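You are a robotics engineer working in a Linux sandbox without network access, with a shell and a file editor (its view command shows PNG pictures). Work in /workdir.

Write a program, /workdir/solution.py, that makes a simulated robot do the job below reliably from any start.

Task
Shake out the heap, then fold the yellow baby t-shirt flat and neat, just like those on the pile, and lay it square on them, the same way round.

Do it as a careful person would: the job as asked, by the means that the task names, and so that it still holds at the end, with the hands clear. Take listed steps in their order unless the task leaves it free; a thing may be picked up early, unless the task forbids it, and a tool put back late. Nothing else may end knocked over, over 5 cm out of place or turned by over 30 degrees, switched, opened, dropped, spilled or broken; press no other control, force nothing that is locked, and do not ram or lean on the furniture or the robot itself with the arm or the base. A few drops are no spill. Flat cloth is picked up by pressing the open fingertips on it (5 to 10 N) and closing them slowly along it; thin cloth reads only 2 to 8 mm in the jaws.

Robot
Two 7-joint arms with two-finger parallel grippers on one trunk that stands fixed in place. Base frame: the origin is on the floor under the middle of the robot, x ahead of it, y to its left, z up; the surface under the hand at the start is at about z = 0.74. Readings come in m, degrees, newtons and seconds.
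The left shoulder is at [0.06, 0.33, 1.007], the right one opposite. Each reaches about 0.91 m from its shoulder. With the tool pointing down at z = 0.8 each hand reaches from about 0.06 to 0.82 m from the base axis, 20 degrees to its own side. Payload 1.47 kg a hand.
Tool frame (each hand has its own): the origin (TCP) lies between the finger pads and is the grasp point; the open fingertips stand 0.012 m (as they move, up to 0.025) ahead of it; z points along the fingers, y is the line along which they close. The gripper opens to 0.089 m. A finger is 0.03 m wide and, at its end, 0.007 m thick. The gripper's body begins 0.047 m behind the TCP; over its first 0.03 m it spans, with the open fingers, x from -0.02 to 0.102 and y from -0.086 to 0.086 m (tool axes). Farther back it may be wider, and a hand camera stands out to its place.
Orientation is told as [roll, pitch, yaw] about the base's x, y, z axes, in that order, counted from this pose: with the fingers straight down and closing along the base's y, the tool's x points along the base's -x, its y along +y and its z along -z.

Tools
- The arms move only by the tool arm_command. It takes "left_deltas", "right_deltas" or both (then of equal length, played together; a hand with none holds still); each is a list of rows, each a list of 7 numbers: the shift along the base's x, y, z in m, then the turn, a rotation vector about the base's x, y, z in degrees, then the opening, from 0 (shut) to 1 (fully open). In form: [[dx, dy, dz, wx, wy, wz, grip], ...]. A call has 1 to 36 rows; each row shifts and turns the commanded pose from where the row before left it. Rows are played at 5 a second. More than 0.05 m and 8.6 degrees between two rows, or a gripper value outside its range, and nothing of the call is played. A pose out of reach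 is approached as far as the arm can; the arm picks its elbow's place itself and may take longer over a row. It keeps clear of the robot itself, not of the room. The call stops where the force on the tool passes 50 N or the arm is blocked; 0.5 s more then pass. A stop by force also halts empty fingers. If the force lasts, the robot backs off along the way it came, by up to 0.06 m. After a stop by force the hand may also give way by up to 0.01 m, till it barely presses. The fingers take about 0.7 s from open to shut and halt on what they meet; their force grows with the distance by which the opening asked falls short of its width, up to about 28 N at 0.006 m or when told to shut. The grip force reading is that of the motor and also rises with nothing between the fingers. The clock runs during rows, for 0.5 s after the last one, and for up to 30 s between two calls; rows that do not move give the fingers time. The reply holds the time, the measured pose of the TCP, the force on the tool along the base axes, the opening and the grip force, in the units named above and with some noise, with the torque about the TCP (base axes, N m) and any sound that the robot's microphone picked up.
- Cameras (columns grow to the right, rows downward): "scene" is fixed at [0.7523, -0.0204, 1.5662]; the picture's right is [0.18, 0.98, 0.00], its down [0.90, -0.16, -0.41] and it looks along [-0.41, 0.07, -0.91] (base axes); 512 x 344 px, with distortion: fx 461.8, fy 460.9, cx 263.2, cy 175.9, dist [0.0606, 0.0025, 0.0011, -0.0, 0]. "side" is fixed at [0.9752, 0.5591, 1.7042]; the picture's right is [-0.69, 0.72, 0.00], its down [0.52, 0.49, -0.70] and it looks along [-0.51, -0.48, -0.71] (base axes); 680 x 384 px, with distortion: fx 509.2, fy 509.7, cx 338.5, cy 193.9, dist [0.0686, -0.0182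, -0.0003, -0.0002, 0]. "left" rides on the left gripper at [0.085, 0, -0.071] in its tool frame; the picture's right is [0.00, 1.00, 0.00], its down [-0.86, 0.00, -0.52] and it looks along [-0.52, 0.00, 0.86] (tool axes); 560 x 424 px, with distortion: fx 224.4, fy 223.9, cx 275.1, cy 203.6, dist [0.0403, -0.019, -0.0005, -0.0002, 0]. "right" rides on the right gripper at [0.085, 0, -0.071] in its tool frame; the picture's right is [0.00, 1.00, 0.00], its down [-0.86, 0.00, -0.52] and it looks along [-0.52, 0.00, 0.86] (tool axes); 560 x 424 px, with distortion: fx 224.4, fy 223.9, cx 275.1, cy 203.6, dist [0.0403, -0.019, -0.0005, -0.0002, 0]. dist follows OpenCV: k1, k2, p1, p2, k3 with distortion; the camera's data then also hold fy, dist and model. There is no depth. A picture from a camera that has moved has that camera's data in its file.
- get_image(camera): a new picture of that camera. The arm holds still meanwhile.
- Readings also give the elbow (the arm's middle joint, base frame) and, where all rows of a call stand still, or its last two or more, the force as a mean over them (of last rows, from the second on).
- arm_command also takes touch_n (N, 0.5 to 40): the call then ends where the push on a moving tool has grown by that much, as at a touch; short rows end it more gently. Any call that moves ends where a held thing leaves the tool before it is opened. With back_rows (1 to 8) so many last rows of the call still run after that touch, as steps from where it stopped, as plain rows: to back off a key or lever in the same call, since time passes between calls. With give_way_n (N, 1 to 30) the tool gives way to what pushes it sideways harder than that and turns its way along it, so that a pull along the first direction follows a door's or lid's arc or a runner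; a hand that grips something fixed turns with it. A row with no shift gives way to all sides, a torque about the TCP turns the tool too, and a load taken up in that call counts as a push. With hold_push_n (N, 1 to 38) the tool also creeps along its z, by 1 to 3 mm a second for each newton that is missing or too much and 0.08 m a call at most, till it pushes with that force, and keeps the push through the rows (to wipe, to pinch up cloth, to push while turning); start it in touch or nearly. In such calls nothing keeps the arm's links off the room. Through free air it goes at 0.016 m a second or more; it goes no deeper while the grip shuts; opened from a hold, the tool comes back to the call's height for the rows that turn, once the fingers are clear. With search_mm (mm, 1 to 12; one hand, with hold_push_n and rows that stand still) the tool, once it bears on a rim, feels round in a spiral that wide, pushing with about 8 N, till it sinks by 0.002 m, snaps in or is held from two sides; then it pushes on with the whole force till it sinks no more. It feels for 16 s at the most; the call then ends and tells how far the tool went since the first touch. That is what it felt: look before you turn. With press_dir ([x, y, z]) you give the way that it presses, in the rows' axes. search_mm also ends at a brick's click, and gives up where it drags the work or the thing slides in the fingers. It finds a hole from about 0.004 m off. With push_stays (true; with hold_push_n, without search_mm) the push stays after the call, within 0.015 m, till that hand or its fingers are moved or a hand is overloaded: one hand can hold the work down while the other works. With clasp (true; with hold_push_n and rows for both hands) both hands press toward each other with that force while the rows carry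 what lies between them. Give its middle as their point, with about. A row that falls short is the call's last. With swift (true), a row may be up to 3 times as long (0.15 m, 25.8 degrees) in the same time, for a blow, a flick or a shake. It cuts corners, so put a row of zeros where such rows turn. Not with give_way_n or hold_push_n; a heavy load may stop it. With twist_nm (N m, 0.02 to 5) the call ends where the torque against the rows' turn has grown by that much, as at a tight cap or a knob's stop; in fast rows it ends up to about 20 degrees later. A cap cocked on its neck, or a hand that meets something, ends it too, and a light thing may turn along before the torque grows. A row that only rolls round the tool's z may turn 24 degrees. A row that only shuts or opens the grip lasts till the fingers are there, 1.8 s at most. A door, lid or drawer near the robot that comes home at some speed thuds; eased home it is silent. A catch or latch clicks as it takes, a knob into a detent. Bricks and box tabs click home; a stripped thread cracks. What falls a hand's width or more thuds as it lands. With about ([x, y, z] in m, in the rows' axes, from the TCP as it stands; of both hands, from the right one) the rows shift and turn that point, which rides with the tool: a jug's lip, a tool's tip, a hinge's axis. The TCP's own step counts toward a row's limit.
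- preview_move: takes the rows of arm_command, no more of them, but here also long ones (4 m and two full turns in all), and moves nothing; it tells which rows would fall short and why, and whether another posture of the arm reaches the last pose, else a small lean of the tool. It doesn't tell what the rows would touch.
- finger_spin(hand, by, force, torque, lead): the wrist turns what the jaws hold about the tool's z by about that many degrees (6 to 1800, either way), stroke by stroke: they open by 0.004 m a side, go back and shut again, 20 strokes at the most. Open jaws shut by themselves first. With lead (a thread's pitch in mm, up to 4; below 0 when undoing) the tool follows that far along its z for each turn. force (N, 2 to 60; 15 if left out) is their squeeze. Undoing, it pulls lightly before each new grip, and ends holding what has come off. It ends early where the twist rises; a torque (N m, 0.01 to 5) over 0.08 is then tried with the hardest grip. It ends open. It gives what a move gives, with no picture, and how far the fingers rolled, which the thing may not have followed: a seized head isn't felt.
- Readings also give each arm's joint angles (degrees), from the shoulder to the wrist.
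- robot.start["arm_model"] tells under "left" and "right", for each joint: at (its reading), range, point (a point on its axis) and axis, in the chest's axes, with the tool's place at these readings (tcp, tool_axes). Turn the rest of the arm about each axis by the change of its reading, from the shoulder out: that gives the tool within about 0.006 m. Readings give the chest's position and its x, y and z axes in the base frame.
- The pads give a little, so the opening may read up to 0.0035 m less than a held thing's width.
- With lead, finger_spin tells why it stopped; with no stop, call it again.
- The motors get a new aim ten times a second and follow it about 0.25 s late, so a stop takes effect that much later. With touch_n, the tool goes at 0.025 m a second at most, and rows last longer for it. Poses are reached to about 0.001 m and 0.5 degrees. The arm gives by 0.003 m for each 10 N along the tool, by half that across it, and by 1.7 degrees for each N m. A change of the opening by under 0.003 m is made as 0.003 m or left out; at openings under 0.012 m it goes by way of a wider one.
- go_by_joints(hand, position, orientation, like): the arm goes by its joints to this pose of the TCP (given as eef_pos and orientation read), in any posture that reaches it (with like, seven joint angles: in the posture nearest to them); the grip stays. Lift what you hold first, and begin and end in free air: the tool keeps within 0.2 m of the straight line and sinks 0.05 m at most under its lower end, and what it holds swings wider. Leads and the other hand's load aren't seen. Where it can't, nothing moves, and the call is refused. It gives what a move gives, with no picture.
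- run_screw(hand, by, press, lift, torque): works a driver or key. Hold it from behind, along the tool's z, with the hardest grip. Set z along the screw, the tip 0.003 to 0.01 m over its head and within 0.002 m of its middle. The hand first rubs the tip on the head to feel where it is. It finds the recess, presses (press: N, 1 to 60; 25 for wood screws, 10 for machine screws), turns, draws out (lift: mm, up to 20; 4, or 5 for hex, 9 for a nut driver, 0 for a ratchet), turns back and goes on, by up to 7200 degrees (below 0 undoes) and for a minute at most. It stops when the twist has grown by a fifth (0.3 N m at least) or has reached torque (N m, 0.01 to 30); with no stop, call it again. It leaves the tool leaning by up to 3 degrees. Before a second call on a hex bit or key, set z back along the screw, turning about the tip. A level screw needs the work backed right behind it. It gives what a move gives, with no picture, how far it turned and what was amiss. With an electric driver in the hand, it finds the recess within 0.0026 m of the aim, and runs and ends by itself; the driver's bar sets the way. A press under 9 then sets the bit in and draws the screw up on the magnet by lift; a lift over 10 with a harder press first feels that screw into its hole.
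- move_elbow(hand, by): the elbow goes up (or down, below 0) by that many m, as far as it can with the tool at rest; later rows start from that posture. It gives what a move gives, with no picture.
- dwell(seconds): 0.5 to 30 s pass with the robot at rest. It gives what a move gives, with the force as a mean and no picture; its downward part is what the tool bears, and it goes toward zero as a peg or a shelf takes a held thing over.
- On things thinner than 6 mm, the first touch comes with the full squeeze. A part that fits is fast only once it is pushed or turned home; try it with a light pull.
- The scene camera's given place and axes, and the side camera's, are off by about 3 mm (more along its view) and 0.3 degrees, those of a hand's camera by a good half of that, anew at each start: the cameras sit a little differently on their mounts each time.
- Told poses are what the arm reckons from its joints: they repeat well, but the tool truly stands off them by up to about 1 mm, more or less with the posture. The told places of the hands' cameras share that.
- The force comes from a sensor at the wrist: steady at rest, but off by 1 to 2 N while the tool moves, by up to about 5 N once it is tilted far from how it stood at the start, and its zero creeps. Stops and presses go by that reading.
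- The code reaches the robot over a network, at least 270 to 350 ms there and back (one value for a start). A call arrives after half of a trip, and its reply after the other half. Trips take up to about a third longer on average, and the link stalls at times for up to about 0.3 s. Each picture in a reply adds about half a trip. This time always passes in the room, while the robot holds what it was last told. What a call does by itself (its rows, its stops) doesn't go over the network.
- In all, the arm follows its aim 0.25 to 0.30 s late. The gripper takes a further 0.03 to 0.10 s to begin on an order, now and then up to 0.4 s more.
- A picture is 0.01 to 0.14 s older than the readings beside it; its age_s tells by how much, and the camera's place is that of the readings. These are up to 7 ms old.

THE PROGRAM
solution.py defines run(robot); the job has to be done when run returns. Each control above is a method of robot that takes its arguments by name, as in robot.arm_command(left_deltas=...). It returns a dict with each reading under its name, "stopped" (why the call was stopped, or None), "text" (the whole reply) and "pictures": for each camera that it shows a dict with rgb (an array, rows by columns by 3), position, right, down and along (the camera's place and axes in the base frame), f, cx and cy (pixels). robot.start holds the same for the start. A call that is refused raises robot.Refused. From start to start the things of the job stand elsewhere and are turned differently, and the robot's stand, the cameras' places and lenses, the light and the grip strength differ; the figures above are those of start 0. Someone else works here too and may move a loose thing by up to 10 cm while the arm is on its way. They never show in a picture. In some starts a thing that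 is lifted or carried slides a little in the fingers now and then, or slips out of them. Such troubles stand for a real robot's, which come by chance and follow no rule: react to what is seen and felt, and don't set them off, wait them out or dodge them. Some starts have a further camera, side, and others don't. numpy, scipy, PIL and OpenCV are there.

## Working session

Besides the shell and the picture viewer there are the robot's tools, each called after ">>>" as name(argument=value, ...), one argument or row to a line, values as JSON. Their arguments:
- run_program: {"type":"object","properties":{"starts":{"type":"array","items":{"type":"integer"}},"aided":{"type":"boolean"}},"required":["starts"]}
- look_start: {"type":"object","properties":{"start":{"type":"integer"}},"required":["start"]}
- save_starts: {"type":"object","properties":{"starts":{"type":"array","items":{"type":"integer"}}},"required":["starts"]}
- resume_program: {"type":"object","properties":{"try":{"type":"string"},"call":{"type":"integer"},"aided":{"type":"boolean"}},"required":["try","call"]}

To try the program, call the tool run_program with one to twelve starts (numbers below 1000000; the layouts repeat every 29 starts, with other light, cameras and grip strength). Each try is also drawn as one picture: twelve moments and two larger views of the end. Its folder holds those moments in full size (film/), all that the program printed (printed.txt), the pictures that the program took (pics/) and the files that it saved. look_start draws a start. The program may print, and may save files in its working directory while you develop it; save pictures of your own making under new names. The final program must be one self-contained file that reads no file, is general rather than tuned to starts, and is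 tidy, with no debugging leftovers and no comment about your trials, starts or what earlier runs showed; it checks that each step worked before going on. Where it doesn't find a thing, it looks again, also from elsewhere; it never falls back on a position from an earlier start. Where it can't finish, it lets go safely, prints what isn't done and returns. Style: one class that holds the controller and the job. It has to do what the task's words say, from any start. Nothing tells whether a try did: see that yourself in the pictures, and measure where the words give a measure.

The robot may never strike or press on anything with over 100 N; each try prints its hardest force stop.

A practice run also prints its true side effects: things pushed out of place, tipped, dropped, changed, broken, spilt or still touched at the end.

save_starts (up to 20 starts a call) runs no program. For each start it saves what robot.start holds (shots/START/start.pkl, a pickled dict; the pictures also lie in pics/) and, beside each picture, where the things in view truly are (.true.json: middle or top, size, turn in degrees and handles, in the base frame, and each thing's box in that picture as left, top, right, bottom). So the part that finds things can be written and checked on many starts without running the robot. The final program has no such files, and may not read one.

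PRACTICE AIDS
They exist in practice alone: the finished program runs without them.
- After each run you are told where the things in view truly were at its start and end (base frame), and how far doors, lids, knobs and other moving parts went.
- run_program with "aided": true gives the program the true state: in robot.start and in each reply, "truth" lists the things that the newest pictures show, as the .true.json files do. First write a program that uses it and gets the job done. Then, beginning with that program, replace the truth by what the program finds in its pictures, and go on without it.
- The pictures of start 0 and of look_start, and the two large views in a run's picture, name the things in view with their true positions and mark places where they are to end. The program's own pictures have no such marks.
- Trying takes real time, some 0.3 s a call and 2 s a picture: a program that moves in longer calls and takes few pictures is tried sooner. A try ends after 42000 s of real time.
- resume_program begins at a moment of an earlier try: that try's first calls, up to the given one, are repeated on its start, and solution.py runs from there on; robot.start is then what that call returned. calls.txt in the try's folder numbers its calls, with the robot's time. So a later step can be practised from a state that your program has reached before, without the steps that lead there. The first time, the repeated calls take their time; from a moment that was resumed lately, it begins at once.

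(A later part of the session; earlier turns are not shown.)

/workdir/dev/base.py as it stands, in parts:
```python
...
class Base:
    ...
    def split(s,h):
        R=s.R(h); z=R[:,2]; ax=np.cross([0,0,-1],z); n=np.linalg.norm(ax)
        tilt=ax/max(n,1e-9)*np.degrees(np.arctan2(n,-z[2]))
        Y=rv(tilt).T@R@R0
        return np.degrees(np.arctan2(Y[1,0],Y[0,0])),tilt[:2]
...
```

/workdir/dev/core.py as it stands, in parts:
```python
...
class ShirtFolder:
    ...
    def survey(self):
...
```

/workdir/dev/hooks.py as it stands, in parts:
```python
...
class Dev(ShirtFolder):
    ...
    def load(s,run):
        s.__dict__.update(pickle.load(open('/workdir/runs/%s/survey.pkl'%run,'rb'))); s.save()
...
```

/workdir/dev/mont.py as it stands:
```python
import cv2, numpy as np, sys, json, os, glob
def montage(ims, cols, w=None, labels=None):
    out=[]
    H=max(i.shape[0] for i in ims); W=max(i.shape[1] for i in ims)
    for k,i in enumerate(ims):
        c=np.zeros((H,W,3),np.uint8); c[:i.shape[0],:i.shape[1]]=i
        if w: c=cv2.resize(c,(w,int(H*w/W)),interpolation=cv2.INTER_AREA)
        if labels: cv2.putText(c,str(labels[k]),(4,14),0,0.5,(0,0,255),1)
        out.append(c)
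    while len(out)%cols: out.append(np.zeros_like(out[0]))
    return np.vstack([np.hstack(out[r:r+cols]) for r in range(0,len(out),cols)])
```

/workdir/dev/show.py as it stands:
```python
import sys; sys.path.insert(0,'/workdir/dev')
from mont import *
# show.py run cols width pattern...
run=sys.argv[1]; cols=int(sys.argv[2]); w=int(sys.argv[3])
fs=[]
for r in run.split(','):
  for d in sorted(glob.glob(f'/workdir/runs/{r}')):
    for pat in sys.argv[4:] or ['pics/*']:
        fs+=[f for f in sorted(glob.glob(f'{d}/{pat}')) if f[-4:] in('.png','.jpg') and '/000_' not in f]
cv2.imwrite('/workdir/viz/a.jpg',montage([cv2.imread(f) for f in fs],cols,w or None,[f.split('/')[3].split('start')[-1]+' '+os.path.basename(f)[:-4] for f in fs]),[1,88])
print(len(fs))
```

View /workdir/viz/a.jpg

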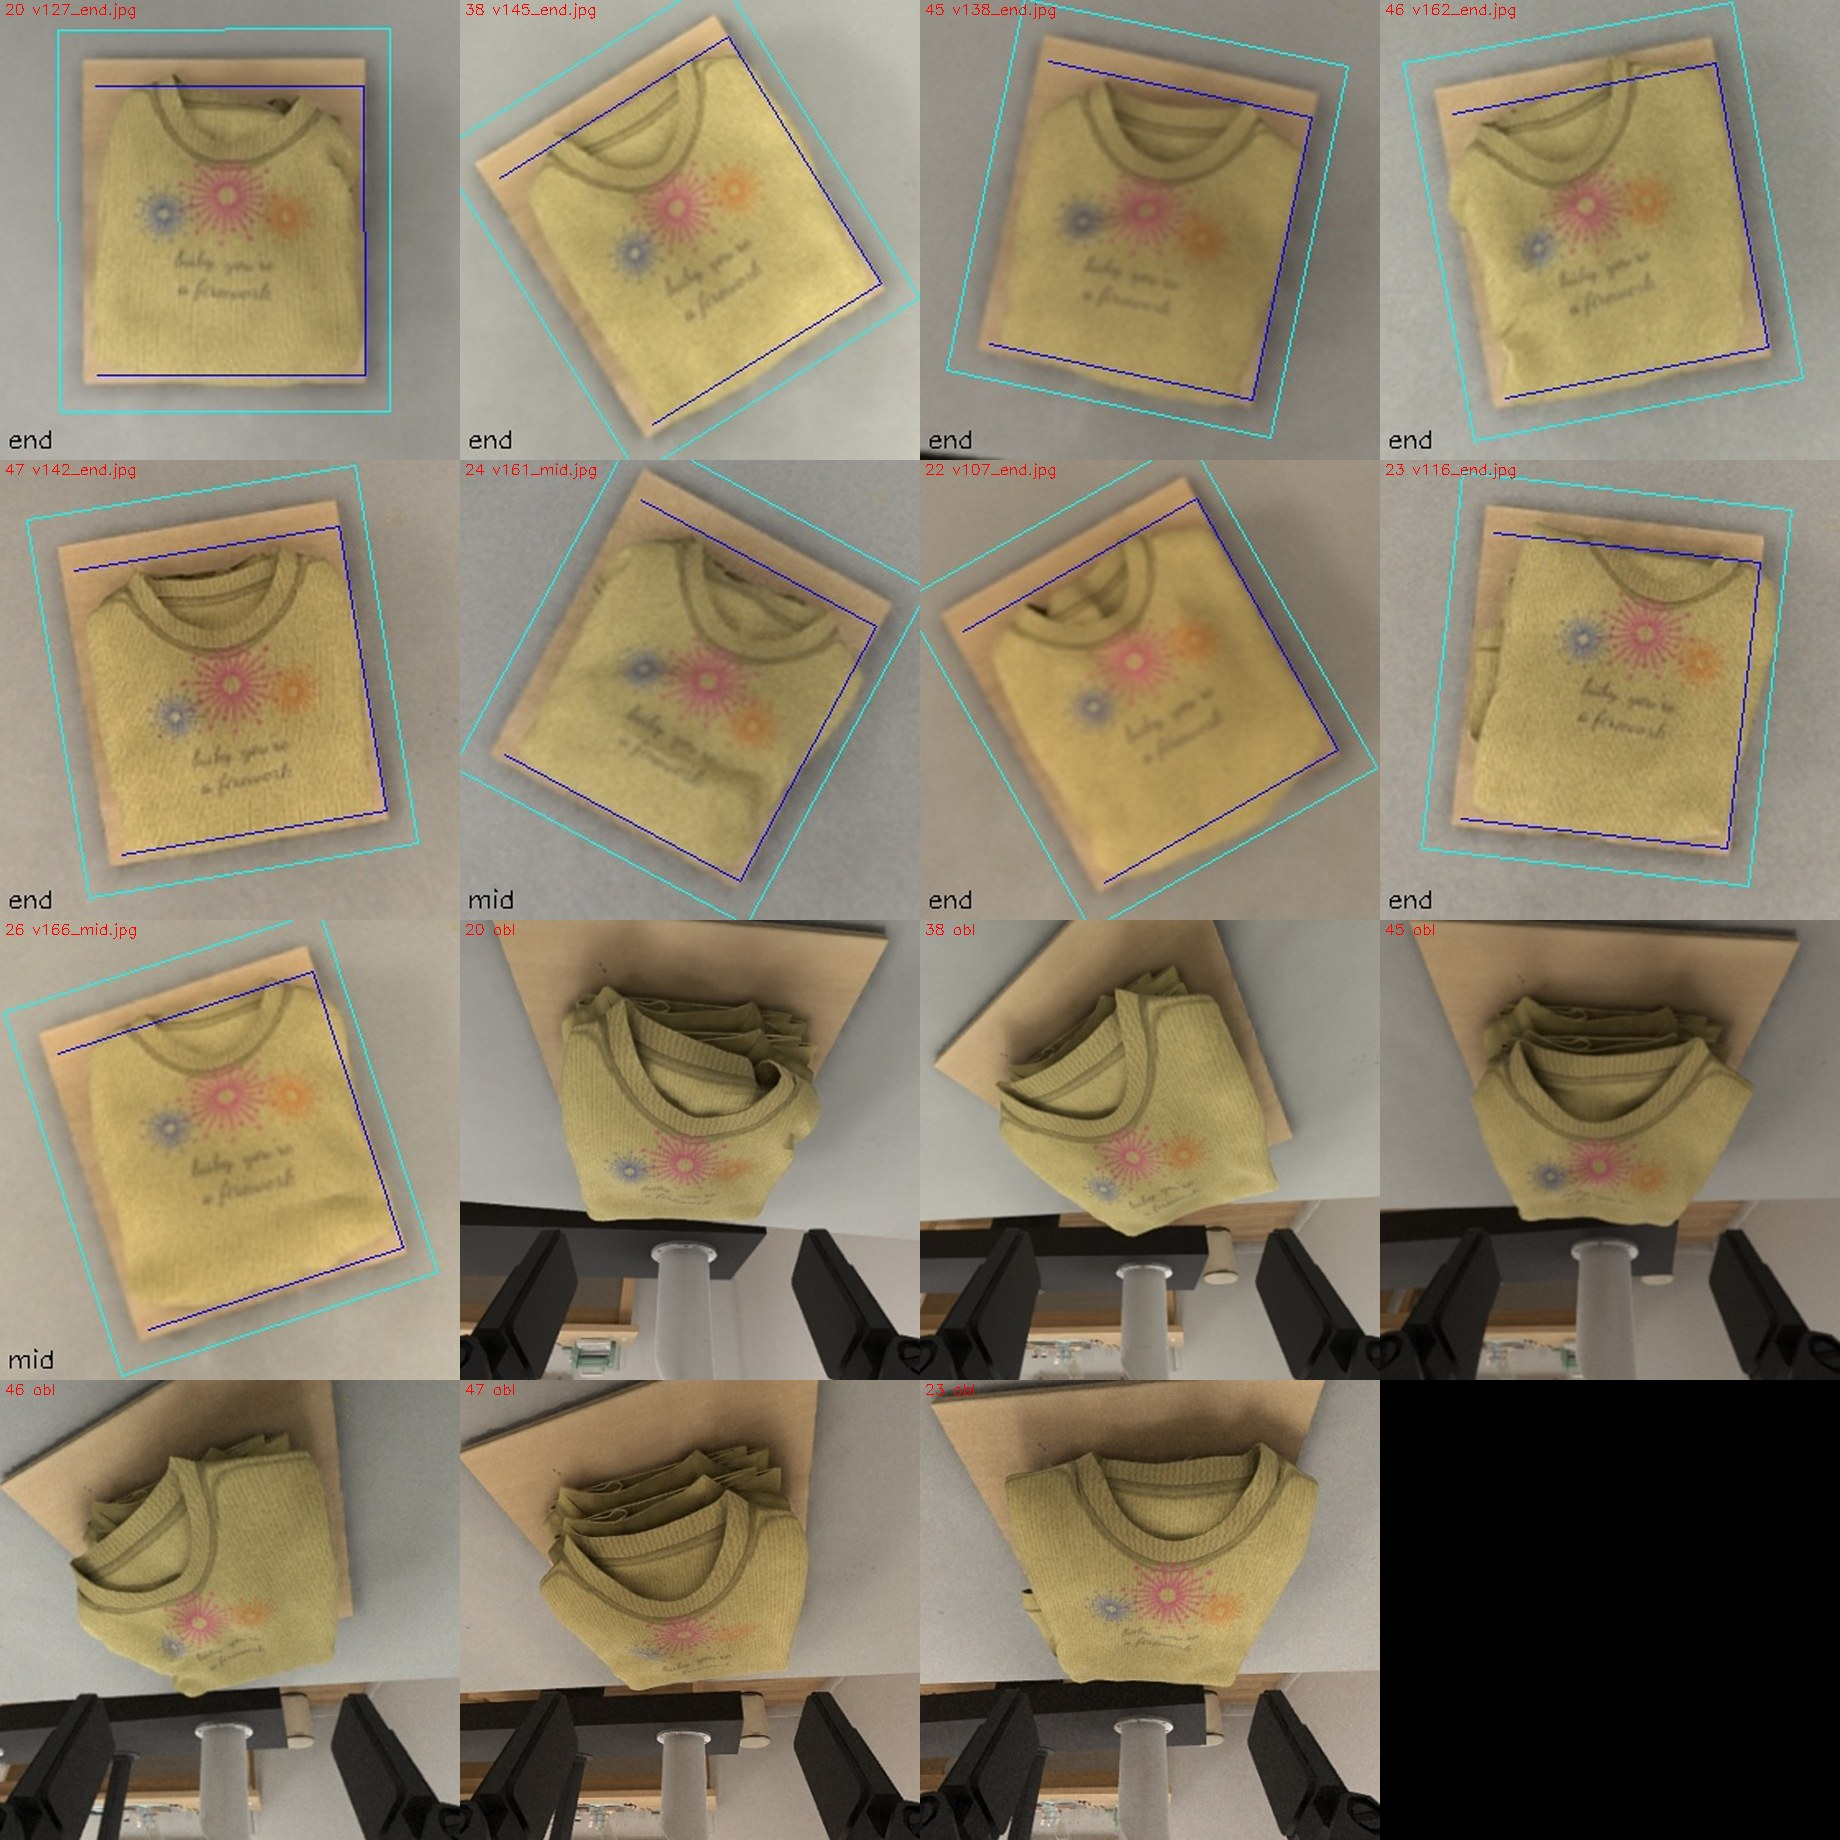

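```bash
cd /workdir; python3 dev/show.py '025_start23,025_start46,025_start26,025_start47,025_start38,025_start22' 3 600 'v*hang.jpg'; cat > dev/hang.py <<'EOF'
import sys,glob,re,ast,pickle,numpy as np
def fr(f,p):
    a=np.radians(f[2]); R=np.array([[np.cos(a),np.sin(a)],[-np.sin(a),np.cos(a)]]); p=np.array(p); return np.c_[(p[:,:2]-f[:2])@R.T,p[:,2]-.789]*1e3
for d in sorted(sum([glob.glob('/workdir/runs/%s'%g) for g in sys.argv[1:]],[])):
    L=open(d+'/log.txt').read().split('\n'); pile=pickle.load(open(d+'/survey.pkl','rb'))['pile']
    I=[i for i,l in enumerate(L) if 'carry_to_pile w' in l]
    T=[l for l in L if l.startswith('    truth [{')]
    if not I or not T: continue
    k=[i for i in range(I[0],len(L)) if '] pic' in L[i]][0]; i=max(x for x in I if x<k)
    P=[ast.literal_eval(x) for x in re.findall(r' [LR] (\[[^]]*\])',L[i])]; g=re.findall(r' g0.(\d+)',L[i])
    h=fr(pile,P); m=h.mean(0)
    t=ast.literal_eval(L[k][L[k].index('{'):]); e=ast.literal_eval(T[0][10:])[0]
    print(d.split('/')[-1],'gap',g,'w %d'%(h[0,1]-h[1,1]),'hang neck',(fr(pile,[t['neck']])[0]-m).round(),'mid',(fr(pile,[t['centre']])[0]-m).round(),'hem',(fr(pile,t['own_corners'][:2])-m).round().astype(int).tolist(),'END neck',fr(pile,[e['neck']])[0,:2].round(),'mid',fr(pile,[e['centre']])[0,:2].round(),'pile',pile.round(2))
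EOF
python3 dev/hang.py '022_*' '024_*' '025_*' | tr -s ' ' | sed 's/\. / /g; s/\.\]/]/g'
```

```text
6Traceback (most recent call last):
  File "/workdir/dev/hang.py", line 13, in <module>
    print(d.split('/')[-1],'gap',g,'w %d'%(h[0,1]-h[1,1]),'hang neck',(fr(pile,[t['neck']])[0]-m).round(),'mid',(fr(pile,[t['centre']])[0]-m).round(),'hem',(fr(pile,t['own_corners'][:2])-m).round().astype(int).tolist(),'END neck',fr(pile,[e['neck']])[0,:2].round(),'mid',fr(pile,[e['centre']])[0,:2].round(),'pile',pile.round(2))
                                                                                                                          ~^^^^^^^^^^
KeyError: 'centre'
```

View /workdir/viz/a.jpg

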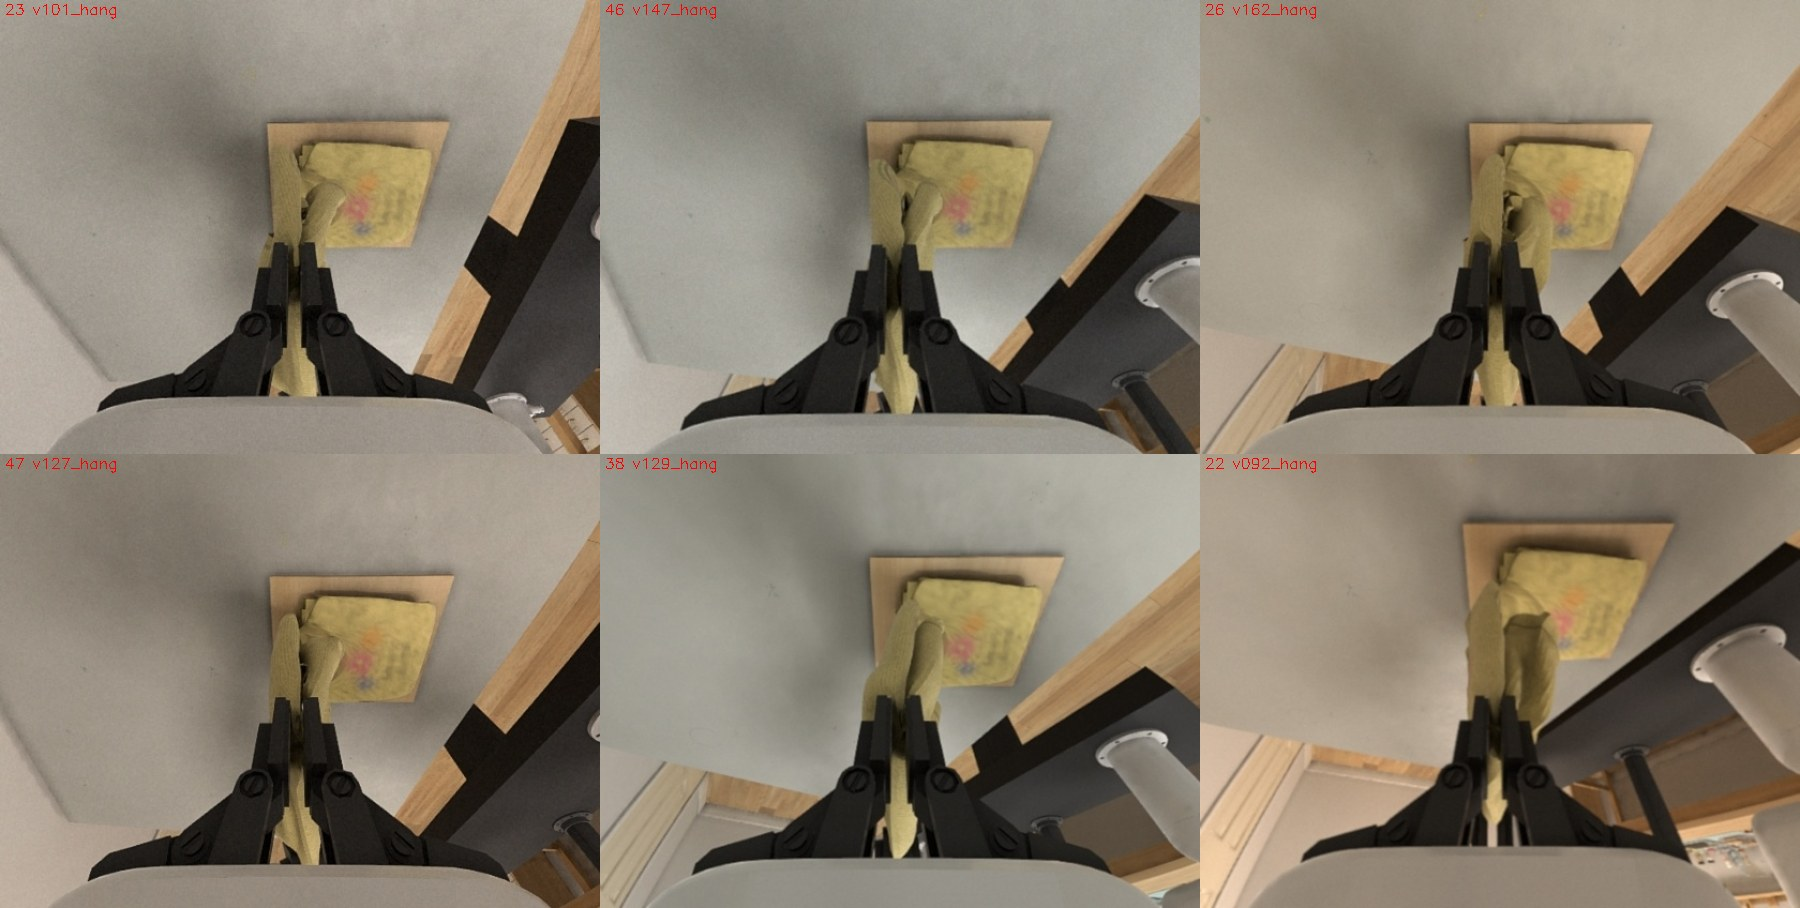

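```bash
cd /workdir; sed -i "s/,'mid',(fr(pile,\[t\['centre'\]\])\[0\]-m).round(),'hem'/,'hem'/" dev/hang.py; python3 dev/hang.py '022_*' '024_*' '025_*' | tr -s ' ' | sed 's/\. / /g; s/\.\]/]/g'
```

```text
022_start0 gap ['0061', '0068'] w 140 hang neck [ 17 4 -175] hem [[-16, 46, -169], [-11, -55, -155]] END neck [85 15] mid [-9 7] pile [ 0.55 -0.28 1.91]
022_start11 gap ['0064', '0068'] w 145 hang neck [ 30 17 -179] hem [[-20, 64, -147], [-35, -41, -156]] END neck [94 3] mid [-4 3] pile [ 0.52 -0.13 4.24]
022_start12 gap ['0065', '0068'] w 145 hang neck [ 41 -27 -162] hem [[-3, 28, -152], [-26, -64, -121]] END neck [ 82 -15] mid [-13 -3] pile [ 0.48 -0.48 -8.43]
022_start14 gap ['0065', '0065'] w 144 hang neck [ 8 -1 -171] hem [[-6, 41, -161], [-13, -52, -166]] END neck [89 -2] mid [-7 2] pile [ 0.54 -0.33 8.75]
022_start19 gap ['0066', '0066'] w 144 hang neck [ -6 7 -174] hem [[-17, 41, -152], [-29, -50, -155]] END neck [87 5] mid [-11 2] pile [ 0.56 -0.24 6.48]
022_start2 gap ['0063', '0072'] w 142 hang neck [ 21 5 -176] hem [[-2, 52, -156], [-10, -53, -163]] END neck [94 -3] mid [-4 4] pile [ 0.46 -0.31 -32.01]
022_start21 gap ['0067', '0063'] w 153 hang neck [ 25 -15 -173] hem [[-25, 43, -146], [-22, -58, -142]] END neck [92 -3] mid [-8 -1] pile [ 0.53 -0.41 2.54]
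022_start25 gap ['0068', '0064'] w 142 hang neck [ 10 1 -181] hem [[-21, 50, -153], [-15, -44, -152]] END neck [87 -0] mid [-8 -4] pile [ 0.52 -0.32 34.77]
022_start27 gap ['0061', '0055'] w 150 hang neck [ 36 -3 -178] hem [[7, 37, -165], [0, -58, -159]] END neck [93 -6] mid [-6 3] pile [ 0.46 -0.42 -18.14]
022_start28 gap ['0053', '0063'] w 155 hang neck [ 22 3 -181] hem [[-5, 48, -158], [-38, -69, -121]] END neck [100 6] mid [-5 4] pile [ 0.56 -0.33 2.39]
022_start4 gap ['0048', '0051'] w 145 hang neck [ 11 4 -183] hem [[-15, 56, -167], [-22, -63, -164]] END neck [92 5] mid [-1 -0] pile [ 0.48 -0.33 29.25]
022_start7 gap ['0061', '0061'] w 144 hang neck [ 18 15 -178] hem [[-3, 44, -163], [-17, -37, -142]] END neck [95 6] mid [-7 6] pile [ 0.5 -0.35 -26.9 ]
024_start30 gap ['0036', '0044'] w 143 hang neck [ 23 3 -179] hem [[-24, 35, -171], [-13, -49, -163]] END neck [92 -3] mid [-5 -1] pile [ 0.41 -0.29 17.3 ]
024_start32 gap ['0052', '0060'] w 144 hang neck [ 10 -2 -184] hem [[-22, 49, -168], [-22, -49, -168]] END neck [90 0] mid [-3 -1] pile [ 0.46 -0.29 24.86]
024_start34 gap ['0077', '0053'] w 150 hang neck [ 25 -4 -170] hem [[-32, 13, -150], [-7, -57, -162]] END neck [74 10] mid [-16 1] pile [ 0.51 -0.43 1.85]
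024_start35 gap ['0060', '0056'] w 145 hang neck [ 20 -2 -176] hem [[-17, 23, -162], [-8, -78, -168]] END neck [82 1] mid [-10 -1] pile [ 0.47 -0.41 -10.78]
024_start37 gap ['0072', '0075'] w 147 hang neck [ 21 6 -176] hem [[5, 20, -161], [-19, -38, -152]] END neck [83 13] mid [-18 4] pile [ 0.51 -0.37 -27.18]
024_start38 gap ['0075', '0060'] w 147 hang neck [ -6 -11 -168] hem [[-30, 31, -160], [-18, -50, -156]] END neck [66 -3] mid [-25 -1] pile [ 0.55 -0.35 31.87]
024_start39 gap ['0068', '0064'] w 155 hang neck [ 39 7 -162] hem [[3, 41, -114], [-2, -60, -138]] END neck [87 -2] mid [-19 2] pile [ 0.61 -0.36 -17.78]
024_start42 gap ['0073', '0067'] w 145 hang neck [ 11 -2 -176] hem [[-17, 15, -157], [-15, -38, -153]] END neck [79 3] mid [-17 2] pile [ 0.53 -0.33 5.6 ]
024_start44 gap ['0057', '0057'] w 146 hang neck [ 12 -1 -184] hem [[-16, 43, -165], [-14, -49, -162]] END neck [91 5] mid [-6 1] pile [ 0.55 -0.27 -9.78]
024_start45 gap ['0080', '0073'] w 144 hang neck [ 10 6 -160] hem [[1, 22, -171], [-6, -36, -160]] END neck [62 14] mid [-23 4] pile [ 0.41 -0.39 -12.01]
024_start46 gap ['0066', '0063'] w 149 hang neck [ 0 -12 -170] hem [[-16, 26, -160], [-9, -52, -149]] END neck [77 -0] mid [-15 -1] pile [ 0.52 -0.43 10.7 ]
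024_start47 gap ['0080', '0068'] w 155 hang neck [ 26 -16 -146] hem [[-5, 15, -155], [-8, -51, -163]] END neck [59 0] mid [-24 -0] pile [ 0.57 -0.39 9.46]
025_start20 gap ['0068', '0064'] w 143 hang neck [ 5 2 -185] hem [[-17, 39, -156], [-20, -32, -151]] END neck [ 84 -11] mid [-14 2] pile [ 0.44 -0.3 0.6 ]
025_start22 gap ['0077', '0059'] w 147 hang neck [ 32 11 -166] hem [[-15, 38, -141], [-19, -52, -146]] END neck [78 7] mid [-18 -1] pile [ 0.39 -0.26 29.5 ]
025_start23 gap ['0060', '0060'] w 148 hang neck [ 18 -17 -184] hem [[-15, 33, -136], [-13, -54, -156]] END neck [ 99 -25] mid [-2 -6] pile [ 0.5 -0.41 -6.34]
025_start24 gap ['0068', '0060'] w 143 hang neck [ 29 2 -156] hem [[18, 31, -160], [-2, -33, -150]] END neck [80 -8] mid [-12 -3] pile [ 0.54 -0.4 -28.26]
025_start26 gap ['0064', '0064'] w 147 hang neck [ 10 -11 -180] hem [[-24, 25, -148], [-18, -48, -148]] END neck [ 95 -15] mid [-8 -1] pile [ 0.5 -0.41 18.43]
025_start38 gap ['0073', '0067'] w 143 hang neck [ 10 -1 -180] hem [[-19, 32, -148], [-29, -54, -130]] END neck [87 -5] mid [-16 0] pile [ 0.55 -0.35 31.94]
025_start45 gap ['0066', '0059'] w 144 hang neck [ 16 -1 -178] hem [[-15, 28, -160], [-26, -61, -124]] END neck [80 3] mid [-18 2] pile [ 0.41 -0.39 -11.92]
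025_start46 gap ['0066', '0073'] w 146 hang neck [ 18 9 -176] hem [[-3, 30, -150], [-16, -35, -155]] END neck [89 24] mid [-10 3] pile [ 0.52 -0.43 10.7 ]
025_start47 gap ['0068', '0064'] w 148 hang neck [ 7 -13 -162] hem [[-21, 26, -154], [-6, -45, -154]] END neck [69 -3] mid [-15 -1] pile [ 0.57 -0.39 9.46]
```

```bash
cd /workdir; ls runs/025_start45/film; sed -n '/STEP turn/,/STEP lay/p' runs/025_start45/log.txt | sed -E 's/j\[[^]]*\]//g' | cut -c1-230; sed -n '/STEP lay/,/STEP fold/p' runs/025_start23/log.txt | sed -E 's/j\[[^]]*\]//g' | cut -c1-230
```

```text
00_0s.png
01_18s.png
02_46s.png
03_71s.png
04_92s.png
05_119s.png
06_146s.png
07_181s.png
08_220s.png
09_273s.png
10_327s.png
11_381s.png
    STEP turn t131
    pinch {'right': [[0.676, -0.092], [-0.216, 0.976], 0.045], 'left': [[0.629, 0.119], [-0.216, 0.976], 0.045]}
[49] pinch/pinch/travel w2581 t135.8 L [0.629, 0.119, 0.841] [0, 0, -77] F[0.3, -0.1, 0.4] g0.0455  R [0.676, -0.093, 0.841] [0, 0, -78] F[-0.4, -0.1, 0.0] g0.0448 
[50] lay_by_hem/pinch/pinch w2589 t137.5 L [0.629, 0.119, 0.772] [0, 0, -78] F[0.3, -0.5, 0.2] g0.0455  R [0.675, -0.092, 0.772] [0, 0, -78] F[-0.2, -0.3, 0.8] g0.0448 
[51] lay_by_hem/pinch/pinch w2757 t145.8 L [0.63, 0.117, 0.769] [0, 0, -78] F[-1.9, 0.4, 7.5] g0.0032  R [0.677, -0.09, 0.767] [0, 0, -77] F[-1.7, -0.4, 6.8] g0.0073 
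[52] lay_flat/lay_by_hem w2813 t148.6 L [0.478, 0.083, 1.181] [0, 0, -90] F[-0.1, -0.2, 0.0] g0.0032  R [0.478, -0.132, 1.181] [0, 0, -90] F[-0.5, 0.2, 0.2] g0.0063 
[53] lay_flat/lay_by_hem/pull_taut w2843 t150.3 L [0.479, 0.095, 1.181] [0, 0, -90] F[0.8, -1.0, -0.1] g0.0032  R [0.479, -0.144, 1.18] [0, 0, -90] F[-0.2, 0.9, -0.2] g0.0035 
[54] lay_flat/lay_by_hem/pull_taut w2860 t151.4 L [0.479, 0.093, 1.181] [0, 0, -90] F[0.4, -0.1, 0.0] g0.0032  R [0.479, -0.14, 1.18] [0, 0, -90] F[-0.1, 0.4, -0.2] g0.0035 
[55] lay_flat/lay_by_hem/shake w2907 t154.0 L [0.479, 0.092, 1.18] [0, 0, -90] F[0.2, -0.5, -0.5] g0.0032  R [0.479, -0.14, 1.18] [0, 0, -90] F[0.0, 0.1, -0.1] g0.0035 
[56] lay_flat/lay_by_hem w3065 t162.0 L [0.633, 0.128, 0.777] [26, 0, 173] F[-0.1, 0.1, 0.6] g0.0028  R [0.395, 0.141, 0.779] [-12, 12, 171] F[0.8, -0.2, 0.0] g0.0035 
[57] lay_flat/lay_by_hem/release w3101 t165.2 L [0.623, 0.144, 0.856] [26, 0, 173] F[0.2, 0.2, 0.1] g0.0297  R [0.385, 0.156, 0.858] [-12, 12, 171] F[0.2, -0.4, 0.2] g0.0297 
[58] look/look/travel w3106 t167.9 L [0.38, 0.435, 1.021] [0, 0, -135] F[0.5, -0.3, -0.2] g0.0297  R [0.434, -0.027, 1.13] [0, 14, 180] F[0.2, -0.1, 0.2] g0.0889 
[59] pic right {'centre': [0.507, 0.002, 0.746], 'own_corners': [[0.398, 0.157, 0.766], [0.628, 0.12, 0.753], [0.669, -0.111, 0.747], [0.357, -0.032, 0.741]], 'neck': [0.491, -0.156, 0.743], 'lies_open': 0.84, 'top_z': 0.768}
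    board fit 0.51 [ 0.002  0.008 -0.5  ]
    read h2.4 b6.2 n15.9 up0 [0.53, 0.16, 260.642]
    STEP lay t168
    STEP lay t136
    pinch {'left': [[0.613, 0.032], [-0.046, -0.999], 0.045], 'right': [[0.603, -0.183], [-0.046, -0.999], 0.045]}
[49] pinch/pinch/travel w2695 t139.0 L [0.614, 0.032, 0.841] [0, 0, 88] F[1.1, -0.2, 0.6] g0.0451  R [0.604, -0.183, 0.841] [0, 0, 87] F[-0.5, 0.4, 0.5] g0.0444 
[50] lay_by_hem/pinch/pinch w2704 t140.8 L [0.612, 0.032, 0.772] [0, 0, 87] F[0.2, -0.4, 0.8] g0.0451  R [0.603, -0.183, 0.771] [0, 0, 88] F[0.0, 0.0, 0.0] g0.0444 
[51] lay_by_hem/pinch/pinch w2858 t148.5 L [0.613, 0.032, 0.767] [0, 0, 87] F[-1.2, -0.5, 7.2] g0.0065  R [0.604, -0.183, 0.768] [0, 0, 88] F[-2.0, -0.5, 7.8] g0.0067 
[52] lay_flat/lay_by_hem w2919 t151.5 L [0.505, 0.035, 1.18] [0, 0, 90] F[0.1, -0.5, 0.1] g0.0036  R [0.505, -0.179, 1.181] [0, 0, 90] F[-0.4, -0.4, -0.3] g0.0029 
[53] lay_flat/lay_by_hem/pull_taut w2948 t153.3 L [0.505, 0.047, 1.18] [0, 0, 90] F[0.1, -2.1, 0.2] g0.0036  R [0.505, -0.19, 1.18] [0, 0, 90] F[-0.4, 1.5, -0.1] g0.0029 
[54] lay_flat/lay_by_hem/pull_taut w2967 t154.4 L [0.505, 0.044, 1.18] [0, 0, 90] F[0.2, -1.0, 0.2] g0.0036  R [0.505, -0.187, 1.18] [0, 0, 90] F[-0.1, 0.5, -0.3] g0.0029 
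[55] lay_flat/lay_by_hem/shake w3018 t157.4 L [0.505, 0.043, 1.18] [0, 0, 90] F[0.4, -0.9, 0.0] g0.0036  R [0.505, -0.187, 1.181] [0, 0, 90] F[-0.2, 0.7, -0.3] g0.0029 
[56] lay_flat/lay_by_hem w3143 t163.9 L [0.439, 0.118, 0.775] [26, 8, 173] F[1.4, 0.6, 2.4] g0.0032  R [0.662, 0.068, 0.776] [10, 15, 172] F[-1.7, 0.2, 0.1] g0.0029 
[57] lay_flat/lay_by_hem/release w3182 t166.4 L [0.429, 0.134, 0.856] [26, 8, 173] F[0.3, 1.1, 2.2] g0.0304  R [0.652, 0.084, 0.857] [10, 15, 172] F[-0.8, -0.2, -0.3] g0.0300 
[58] look/look/travel w3186 t169.7 L [0.381, 0.411, 1.02] [0, 0, -135] F[0.1, -0.3, 0.5] g0.0304  R [0.461, -0.075, 1.131] [0, 14, -180] F[-0.2, -0.2, 0.3] g0.0883 
[59] pic right {'centre': [0.524, -0.059, 0.745], 'own_corners': [[0.441, 0.133, 0.754], [0.678, 0.083, 0.746], [0.643, -0.142, 0.741], [0.377, -0.113, 0.741]], 'neck': [0.485, -0.21, 0.742], 'lies_open': 0.9, 'top_z': 0.778}
    board fit 0.62 [0.001 0.007 0.   ]
    read h1.2 b1.4 n1.9 up0 [0.564, 0.111, 256.587]
    STEP fold t170
```

```bash
cd /workdir; cat > dev/frames.py <<'EOF'
import sys,glob,re,cv2,os
sys.path.insert(0,'/workdir/dev')
from mont import montage
out=[]
for d in sorted(glob.glob('/workdir/runs/02[245]_*')):
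    L=open(d+'/log.txt').read().split('\n'); step=None; up=None
    for l in L:
        if 'read h' in l: up=l.split()[4]
        if 'STEP' in l: step=l.split()[1]
        if 'lay_by_hem/shake' in l:
            t=float(re.search(r' t([\d.]+)',l).group(1))
            for f in glob.glob(d+'/film/*'):
                ft=float(re.search(r'_(\d+)s',os.path.basename(f)).group(1))
                if -5.5<ft-t<6: out.append((ft-t,f,'%s %s %s %+.1f'%(d.split('/')[-1],step,up,ft-t)))
out.sort()
print(len(out),cv2.imread(out[0][1]).shape)
cv2.imwrite('/workdir/viz/a.jpg',montage([cv2.imread(o[1]) for o in out],4,480,[o[2] for o in out]),[1,88])
EOF
python3 dev/frames.py
```

```text
11 (400, 640, 3)
```

View /workdir/viz/a.jpg

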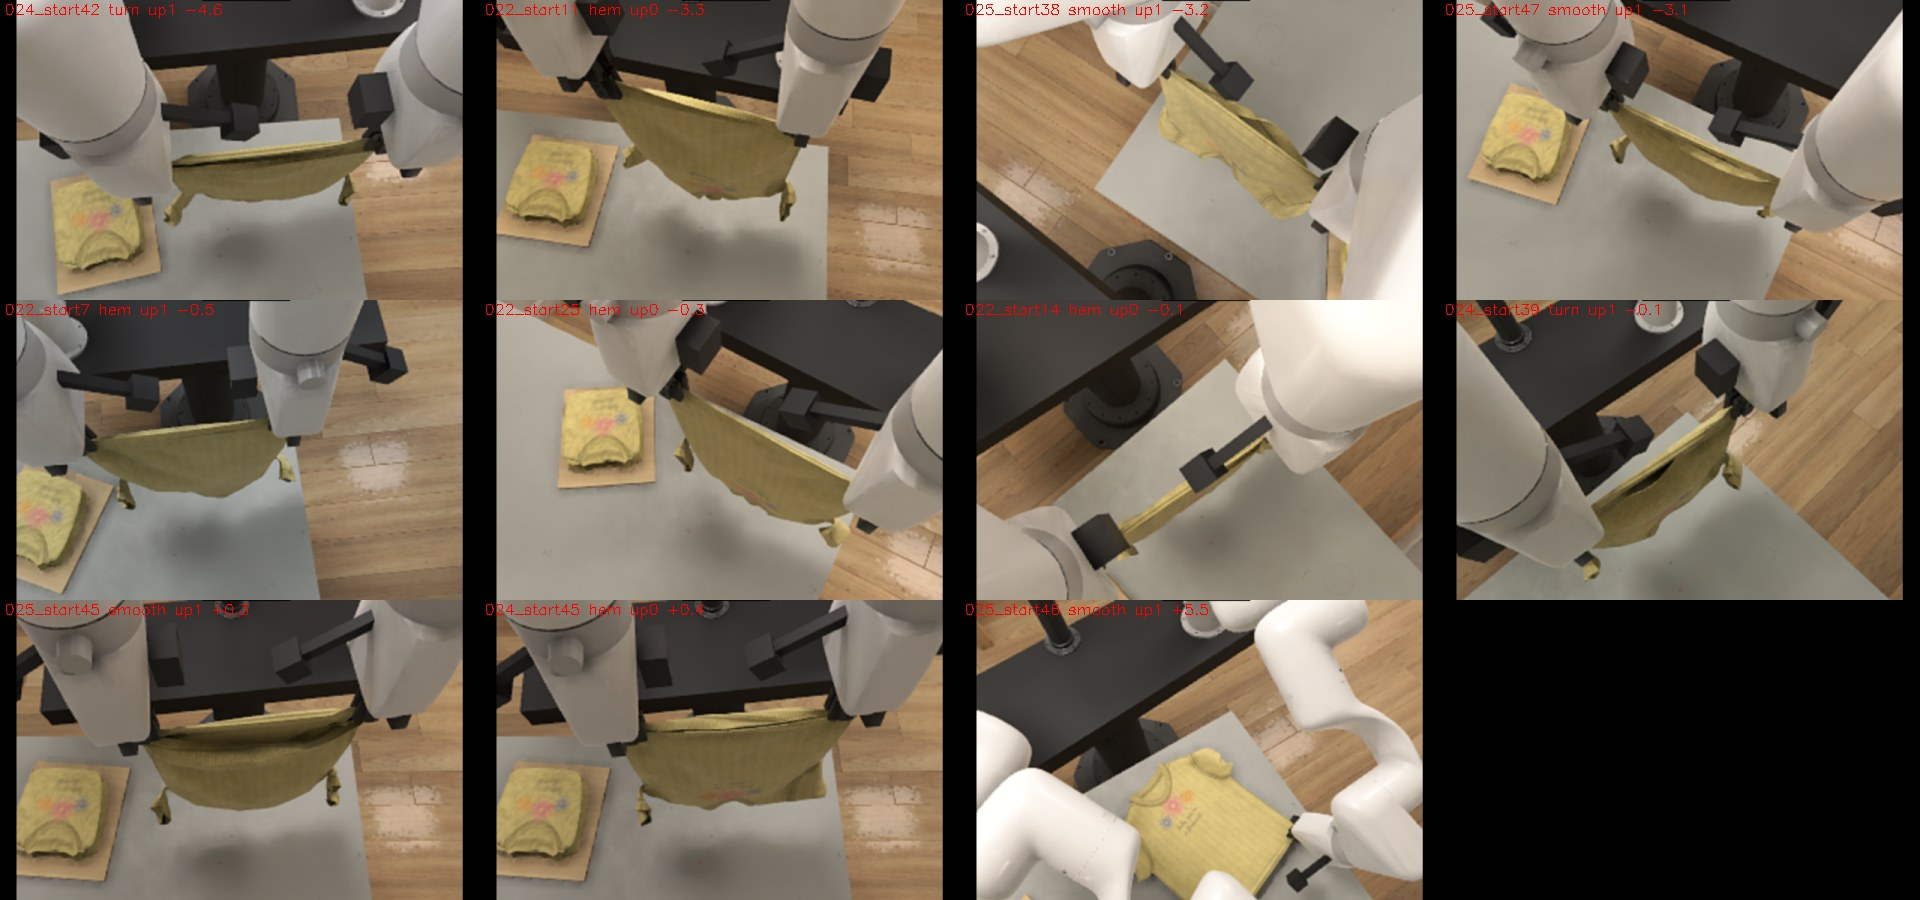

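```bash
cd /workdir; sed -n 100,123p runs/025_start34/log.txt | sed -E 's/F\[[^]]*\]//g' | cut -c1-200; echo; echo "right joints at half-fold pinch:"; for d in runs/02[245]_*; do grep -h "fold_in_half/pinch/pinch" $d/log.txt | head -1 | sed -E 's/F\[[^]]*\]//g; s/g0.[0-9]*//g' | cut -d' ' -f5- | sed "s/^/${d##*/} /"; done; echo; grep -h "^    !" runs/02[245]_*/log.txt | sed -E 's/[0-9.-]+/N/g; s/rows? N(, N)*( to N)?/row/g' | cut -c1-150 | sort | uniq -c | sort -rn | head -20
```

```text
[77] pic left {'centre': [0.553, -0.022, 0.747], 'own_corners': [[0.522, 0.155, 0.755], [0.658, 0.144, 0.75], [0.666, -0.076, 0.741], [0.521, -0.103, 0.759]], 'neck': [0.53, -0.178, 0.742], 'lies_open
[78] fold/fold_side w4104 t224.6 L [0.361, 0.083, 0.95] [0, 14, 180]  g0.0889 j[-18, 57, 32, 17] R [0.541, -0.089, 0.772] [35, 0, 90]  g0.0033 j[11, 17, -1, 115]
[79] look/look/travel w4128 t225.9 L [0.361, 0.082, 0.95] [0, 14, 180]  g0.0889 j[-18, 57, 32, 17] R [0.541, -0.089, 0.772] [35, 0, 90]  g0.0033 j[11, 17, -1, 115]
[80] pic left {'centre': [0.554, -0.022, 0.747], 'own_corners': [[0.522, 0.155, 0.756], [0.658, 0.144, 0.75], [0.666, -0.076, 0.741], [0.531, -0.104, 0.759]], 'neck': [0.53, -0.179, 0.742], 'lies_open
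[81] fold/fold_side/release w4177 t229.0 L [0.361, 0.082, 0.95] [0, 14, 180]  g0.0889 j[-18, 57, 32, 17] R [0.548, -0.088, 0.852] [35, 0, 90]  g0.0253 j[11, 17, 1, 116]
[82] look/look/travel w4182 t231.6 L [0.38, 0.433, 1.02] [0, 0, -135]  g0.0889 j[-46, 23, 12, 16] R [0.471, -0.016, 1.03] [0, 14, -180]  g0.0889 j[3, 37, -10, 45]
[83] pic right {'centre': [0.555, -0.022, 0.747], 'own_corners': [[0.522, 0.154, 0.756], [0.658, 0.144, 0.75], [0.666, -0.076, 0.741], [0.545, -0.1, 0.752]], 'neck': [0.532, -0.179, 0.742], 'lies_open
    fold u -0.002 0.328 size [0.33 0.22] fill 0.94 widths [[-0.065, 0.133], [-0.071, 0.129], [-0.077, 0.139], [-0.081, 0.135]]
    pinch {'left': [[0.663, 0.132], [0.0, 1.0], 0.036], 'right': [[0.674, -0.093], [-0.0, -1.0], 0.045]}
[84] pinch/pinch/travel w4189 t235.1 L [0.665, 0.133, 0.842] [0, 0, -90]  g0.0361 j[-8, 38, -29, 124] R [0.675, -0.092, 0.844] [0, 0, 90]  g0.0449 j[11, 16, -13, 118]
[85] pinch_side/pinch/pinch w4216 t237.5 L [0.662, 0.13, 0.77] [0, 0, -90]  g0.0361 j[-7, 35, -33, 126] R [0.674, -0.095, 0.77] [0, 0, 90]  g0.0449 j[10, 16, -15, 119]
[86] pinch_side/pinch/pinch w4408 t244.8 L [0.652, 0.129, 0.766] [0, 0, -90]  g0.0029 j[-8, 35, -33, 127] R [0.66, -0.094, 0.768] [0, 0, 90]  g0.0073 j[10, 16, -15, 120]
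[87] fold/fold_side/swing_over w4503 t248.2 L [0.55, 0.133, 0.769] [45, -1, -90]  g0.0029 j[73, -44, 4, 132] R [0.58, -0.094, 0.77] [-44, 0, 90]  g0.0064 j[83, -62, -35, 176]
[88] fold/fold_side/release w4571 t250.6 L [0.518, 0.134, 0.849] [45, -1, -90]  g0.0244 j[97, -64, 14, 119] R [0.58, -0.094, 0.769] [-44, 0, 90]  g0.0064 j[83, -62, -34, 176]
[89] look/look/travel w4636 t253.0 L [0.582, 0.081, 0.95] [0, 14, 180]  g0.0889 j[65, -42, 7, 22] R [0.58, -0.094, 0.769] [-44, 0, 90]  g0.0064 j[83, -62, -34, 176]
[90] pic left {'centre': [0.54, -0.021, 0.747], 'own_corners': [[0.518, 0.156, 0.756], [0.546, 0.142, 0.751], [0.598, -0.072, 0.751], [0.545, -0.099, 0.752]], 'neck': [0.534, -0.178, 0.742], 'lies_ope
[91] fold/fold_side/release w4699 t256.0 L [0.582, 0.081, 0.95] [0, 14, 180]  g0.0889 j[65, -42, 7, 22] R [0.548, -0.095, 0.849] [-44, 0, 90]  g0.0253 j[96, -70, -22, 155]
[92] look/look/travel w4707 t258.4 L [0.38, 0.432, 1.02] [0, 0, -135]  g0.0889 j[39, -43, -27, 54] R [0.472, -0.014, 1.03] [0, 14, 180]  g0.0889 j[113, -71, -13, 47]
[93] look/look/travel/change_posture w4711 t260.8 L [0.38, 0.432, 1.02] [0, 0, -135]  g0.0889 j[39, -43, -27, 54] R [0.472, -0.015, 1.031] [0, 14, 180]  g0.0889 j[74, -33, -11, 46]
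[94] pic right {'centre': [0.538, -0.022, 0.747], 'own_corners': [[0.518, 0.155, 0.756], [0.546, 0.142, 0.751], [0.586, -0.075, 0.764], [0.545, -0.099, 0.751]], 'neck': [0.533, -0.178, 0.742], 'lies_o
    fold u -0.006 0.328 size [0.334 0.162] fill 0.94 widths [[-0.069, 0.067], [-0.071, 0.073], [-0.077, 0.077], [-0.081, 0.089]]
    pinch {'right': [[0.473, 0.146], [1.0, -0.0], 0.04], 'left': [[0.599, 0.146], [1.0, -0.0], 0.04]}
[95] pinch/pinch/travel w4717 t263.8 L [0.618, 0.146, 0.846] [0, -12, -180]  g0.0396 j[44, -39, 30, 1] R [0.462, 0.062, 0.942] [0, 13, 180]  g0.0563 j[74, -29, -4, 49]
    ! right hand out of reach, approached as far as the arm can: row 7 (row 7: the arm would meet the other arm; short by 0.047 m and 0.0 degrees)

right joints at half-fold pinch:
022_start0 L [0.611, 0.193, 0.777] [0, -12, -178]   j[33, -26, 23, 2] R [0.476, 0.189, 0.778] [0, 12, -177]   j[32, 29, -41, 75]
022_start11 L [0.554, 0.348, 0.775] [0, 0, -178]   j[-132, 128, 40, -27] R [0.411, 0.342, 0.777] [0, 24, -178]   j[59, 26, -52, 84]
022_start12 L [0.42, 0.064, 0.776] [0, 6, -175]   j[73, -34, 12, 35] R [0.56, 0.076, 0.778] [0, -12, -175]   j[38, -2, 9, 29]
022_start14 L [0.601, 0.178, 0.776] [0, -12, -178]   j[38, -30, 26, 0] R [0.459, 0.173, 0.775] [0, 6, -178]   j[31, 30, -34, 71]
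022_start19 L [0.617, 0.235, 0.778] [0, -12, -178]   j[26, -22, 19, -1] R [0.479, 0.232, 0.777] [0, 6, -178]   j[40, 27, -32, 68]
022_start2 L [0.645, 0.169, 0.778] [0, -12, 168]   j[-5, 32, -25, 16] R [0.509, 0.199, 0.776] [0, 12, 168]   j[36, 27, -40, 85]
022_start21 L [0.575, 0.14, 0.778] [0, -12, -173]   j[5, 16, -5, 29] R [0.438, 0.12, 0.778] [0, 12, -173]   j[57, -6, -11, 54]
022_start25 L [0.611, 0.196, 0.776] [0, -12, 178]   j[32, -24, 20, -1] R [0.474, 0.199, 0.777] [0, 12, 178]   j[34, 29, -42, 80]
022_start27 L [0.434, 0.108, 0.778] [0, 18, -180]   j[64, -33, -26, 57] R [0.575, 0.11, 0.775] [0, -6, -180]   j[40, -1, 5, 37]
022_start28 L [0.609, 0.178, 0.778] [0, -12, 178]   j[33, -24, 20, 0] R [0.469, 0.185, 0.777] [0, 6, 178]   j[90, -59, 54, 29]
022_start4 L [0.568, 0.19, 0.777] [0, -12, -179]   j[31, -20, 17, 4] R [0.433, 0.189, 0.778] [0, 12, -179]   j[32, 32, -45, 83]
022_start7 L [0.612, 0.175, 0.776] [0, -12, 179]   j[29, -19, 17, 3] R [0.476, 0.176, 0.777] [0, 6, 178]   j[31, 29, -34, 72]
024_start30 L [0.58, 0.2, 0.777] [0, -12, 177]   j[51, -47, 37, -13] R [0.443, 0.207, 0.778] [0, 12, 177]   j[34, 32, -44, 85]
024_start32 L [0.561, 0.218, 0.778] [0, -12, -180]   j[19, -8, 8, 6] R [0.423, 0.218, 0.778] [0, 12, -179]   j[36, 32, -44, 84]
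024_start34 L [0.608, 0.16, 0.778] [0, -12, 178]   j[38, -30, 26, -1] R [0.469, 0.166, 0.778] [0, 12, 178]   j[28, 32, -44, 81]
024_start35 L [0.444, 0.139, 0.779] [0, 24, 174]   j[51, -32, -71, 86] R [0.582, 0.124, 0.775] [0, -6, 174]   j[43, -8, 13, 42]
024_start37 L [0.422, 0.171, 0.778] [0, 30, 178]   j[18, 1, -114, 129] R [0.561, 0.165, 0.775] [0, 0, 178]   j[34, 24, -24, 56]
024_start38 L [0.609, 0.181, 0.778] [0, -12, -179]   j[39, -33, 28, -2] R [0.471, 0.178, 0.777] [0, 12, -179]   j[31, 30, -42, 77]
024_start39 L [0.589, 0.186, 0.778] [0, -12, -178]   j[47, -41, 34, -5] R [0.452, 0.182, 0.778] [0, 12, -178]   j[31, 31, -44, 79]
024_start42 L [0.643, 0.155, 0.776] [0, -12, 173]   j[16, 0, 2, 9] R [0.507, 0.169, 0.778] [0, 12, 174]   j[30, 30, -42, 81]
024_start44 L [0.601, 0.215, 0.777] [0, -12, -178]   j[39, -36, 30, -5] R [0.463, 0.213, 0.779] [0, 12, -179]   j[36, 29, -41, 77]
024_start45 L [0.456, 0.16, 0.779] [0, 30, 172]   j[37, -20, -128, 139] R [0.595, 0.139, 0.772] [0, 0, 172]   j[46, -11, 10, 46]
024_start46 L [0.448, 0.158, 0.779] [0, 30, 174]   j[36, -18, -117, 130] R [0.588, 0.144, 0.775] [0, 0, 174]   j[48, -13, 13, 43]
024_start47 L [0.625, 0.161, 0.777] [0, -12, 177]   j[24, -11, 11, 6] R [0.486, 0.166, 0.776] [0, 12, 177]   j[29, 30, -43, 80]
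025_start20 L [0.605, 0.192, 0.778] [0, -12, 173]   j[29, -19, 16, -3] R [0.468, 0.208, 0.777] [0, 12, 173]   j[36, 30, -43, 86]
025_start22 L [0.567, 0.244, 0.778] [0, -12, 177]   j[19, -11, 9, 0] R [0.43, 0.249, 0.776] [0, 12, 178]   j[-93, 138, 32, 48]
025_start23 L [0.484, 0.124, 0.778] [0, 30, 167]   j[-20, 40, -108, 105] R [0.62, 0.092, 0.776] [0, 0, 166]   j[42, -11, 11, 46]
025_start24 L [0.63, 0.14, 0.778] [0, -12, 175]   j[20, -4, 6, 9] R [0.495, 0.152, 0.778] [0, 12, 175]   j[80, -38, 26, 42]
025_start26 L [0.483, 0.131, 0.778] [0, 36, 174]   j[-20, 43, -118, 125] R [0.621, 0.115, 0.777] [0, 6, 174]   j[48, -16, 11, 42]
025_start34 L [0.619, 0.146, 0.846] [0, -12, 180]   j[34, -24, 19, 6] R [0.46, 0.091, 0.908] [0, 12, -180]   j[74, -27, 0, 48]
025_start35 L [0.442, 0.138, 0.779] [0, 24, 174]   j[51, -31, -76, 91] R [0.582, 0.124, 0.776] [0, -6, 174]   j[44, -10, 14, 41]
025_start37 L [0.564, 0.167, 0.778] [0, -12, -179]   j[55, -47, 38, -7] R [0.427, 0.166, 0.778] [0, 12, -180]   j[28, 34, -46, 84]
025_start38 L [0.61, 0.198, 0.778] [0, -12, -179]   j[37, -32, 27, -2] R [0.473, 0.196, 0.777] [0, 12, -179]   j[33, 30, -43, 77]
025_start45 L [0.448, 0.172, 0.779] [0, 30, 170]   j[29, -13, -136, 143] R [0.585, 0.147, 0.774] [0, 0, 170]   j[45, -7, 7, 50]
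025_start46 L [0.444, 0.158, 0.778] [0, 30, 177]   j[31, -12, -112, 127] R [0.582, 0.15, 0.774] [0, 0, 177]   j[44, -3, 3, 45]
025_start47 L [0.629, 0.151, 0.778] [0, -12, 173]   j[16, 0, 2, 8] R [0.492, 0.168, 0.779] [0, 12, 173]   j[83, -42, 31, 43]

     68     ! stops so far: N
     12     ! right hand out of reach, approached as far as the arm can: row (row: the arm would meet the other arm; short by N m and N degrees)
      7     ! right hand out of reach, approached as far as the arm can: row (row: the arm is stretched; short by N m and N degrees)
      5     ! left hand out of reach, approached as far as the arm can: row (row: the arm is stretched; short by N m and N degrees)
      4     ! left hand out of reach, approached as far as the arm can: row (row: joint N, N at its end (N is at the shoulder); short by N m and N degrees)
      1     ! stopped in row (left hand): the arm was blocked (arm near the other arm); the commanded pose is now the measured one
      1     ! right hand out of reach, approached as far as the arm can: row (row: joint N, N at its end (N is at the shoulder); short by N m and N degrees)
      1     ! left hand out of reach, approached as far as the arm can: row (row: joint N at its end (N is at the shoulder); short by N m and N degrees)
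```

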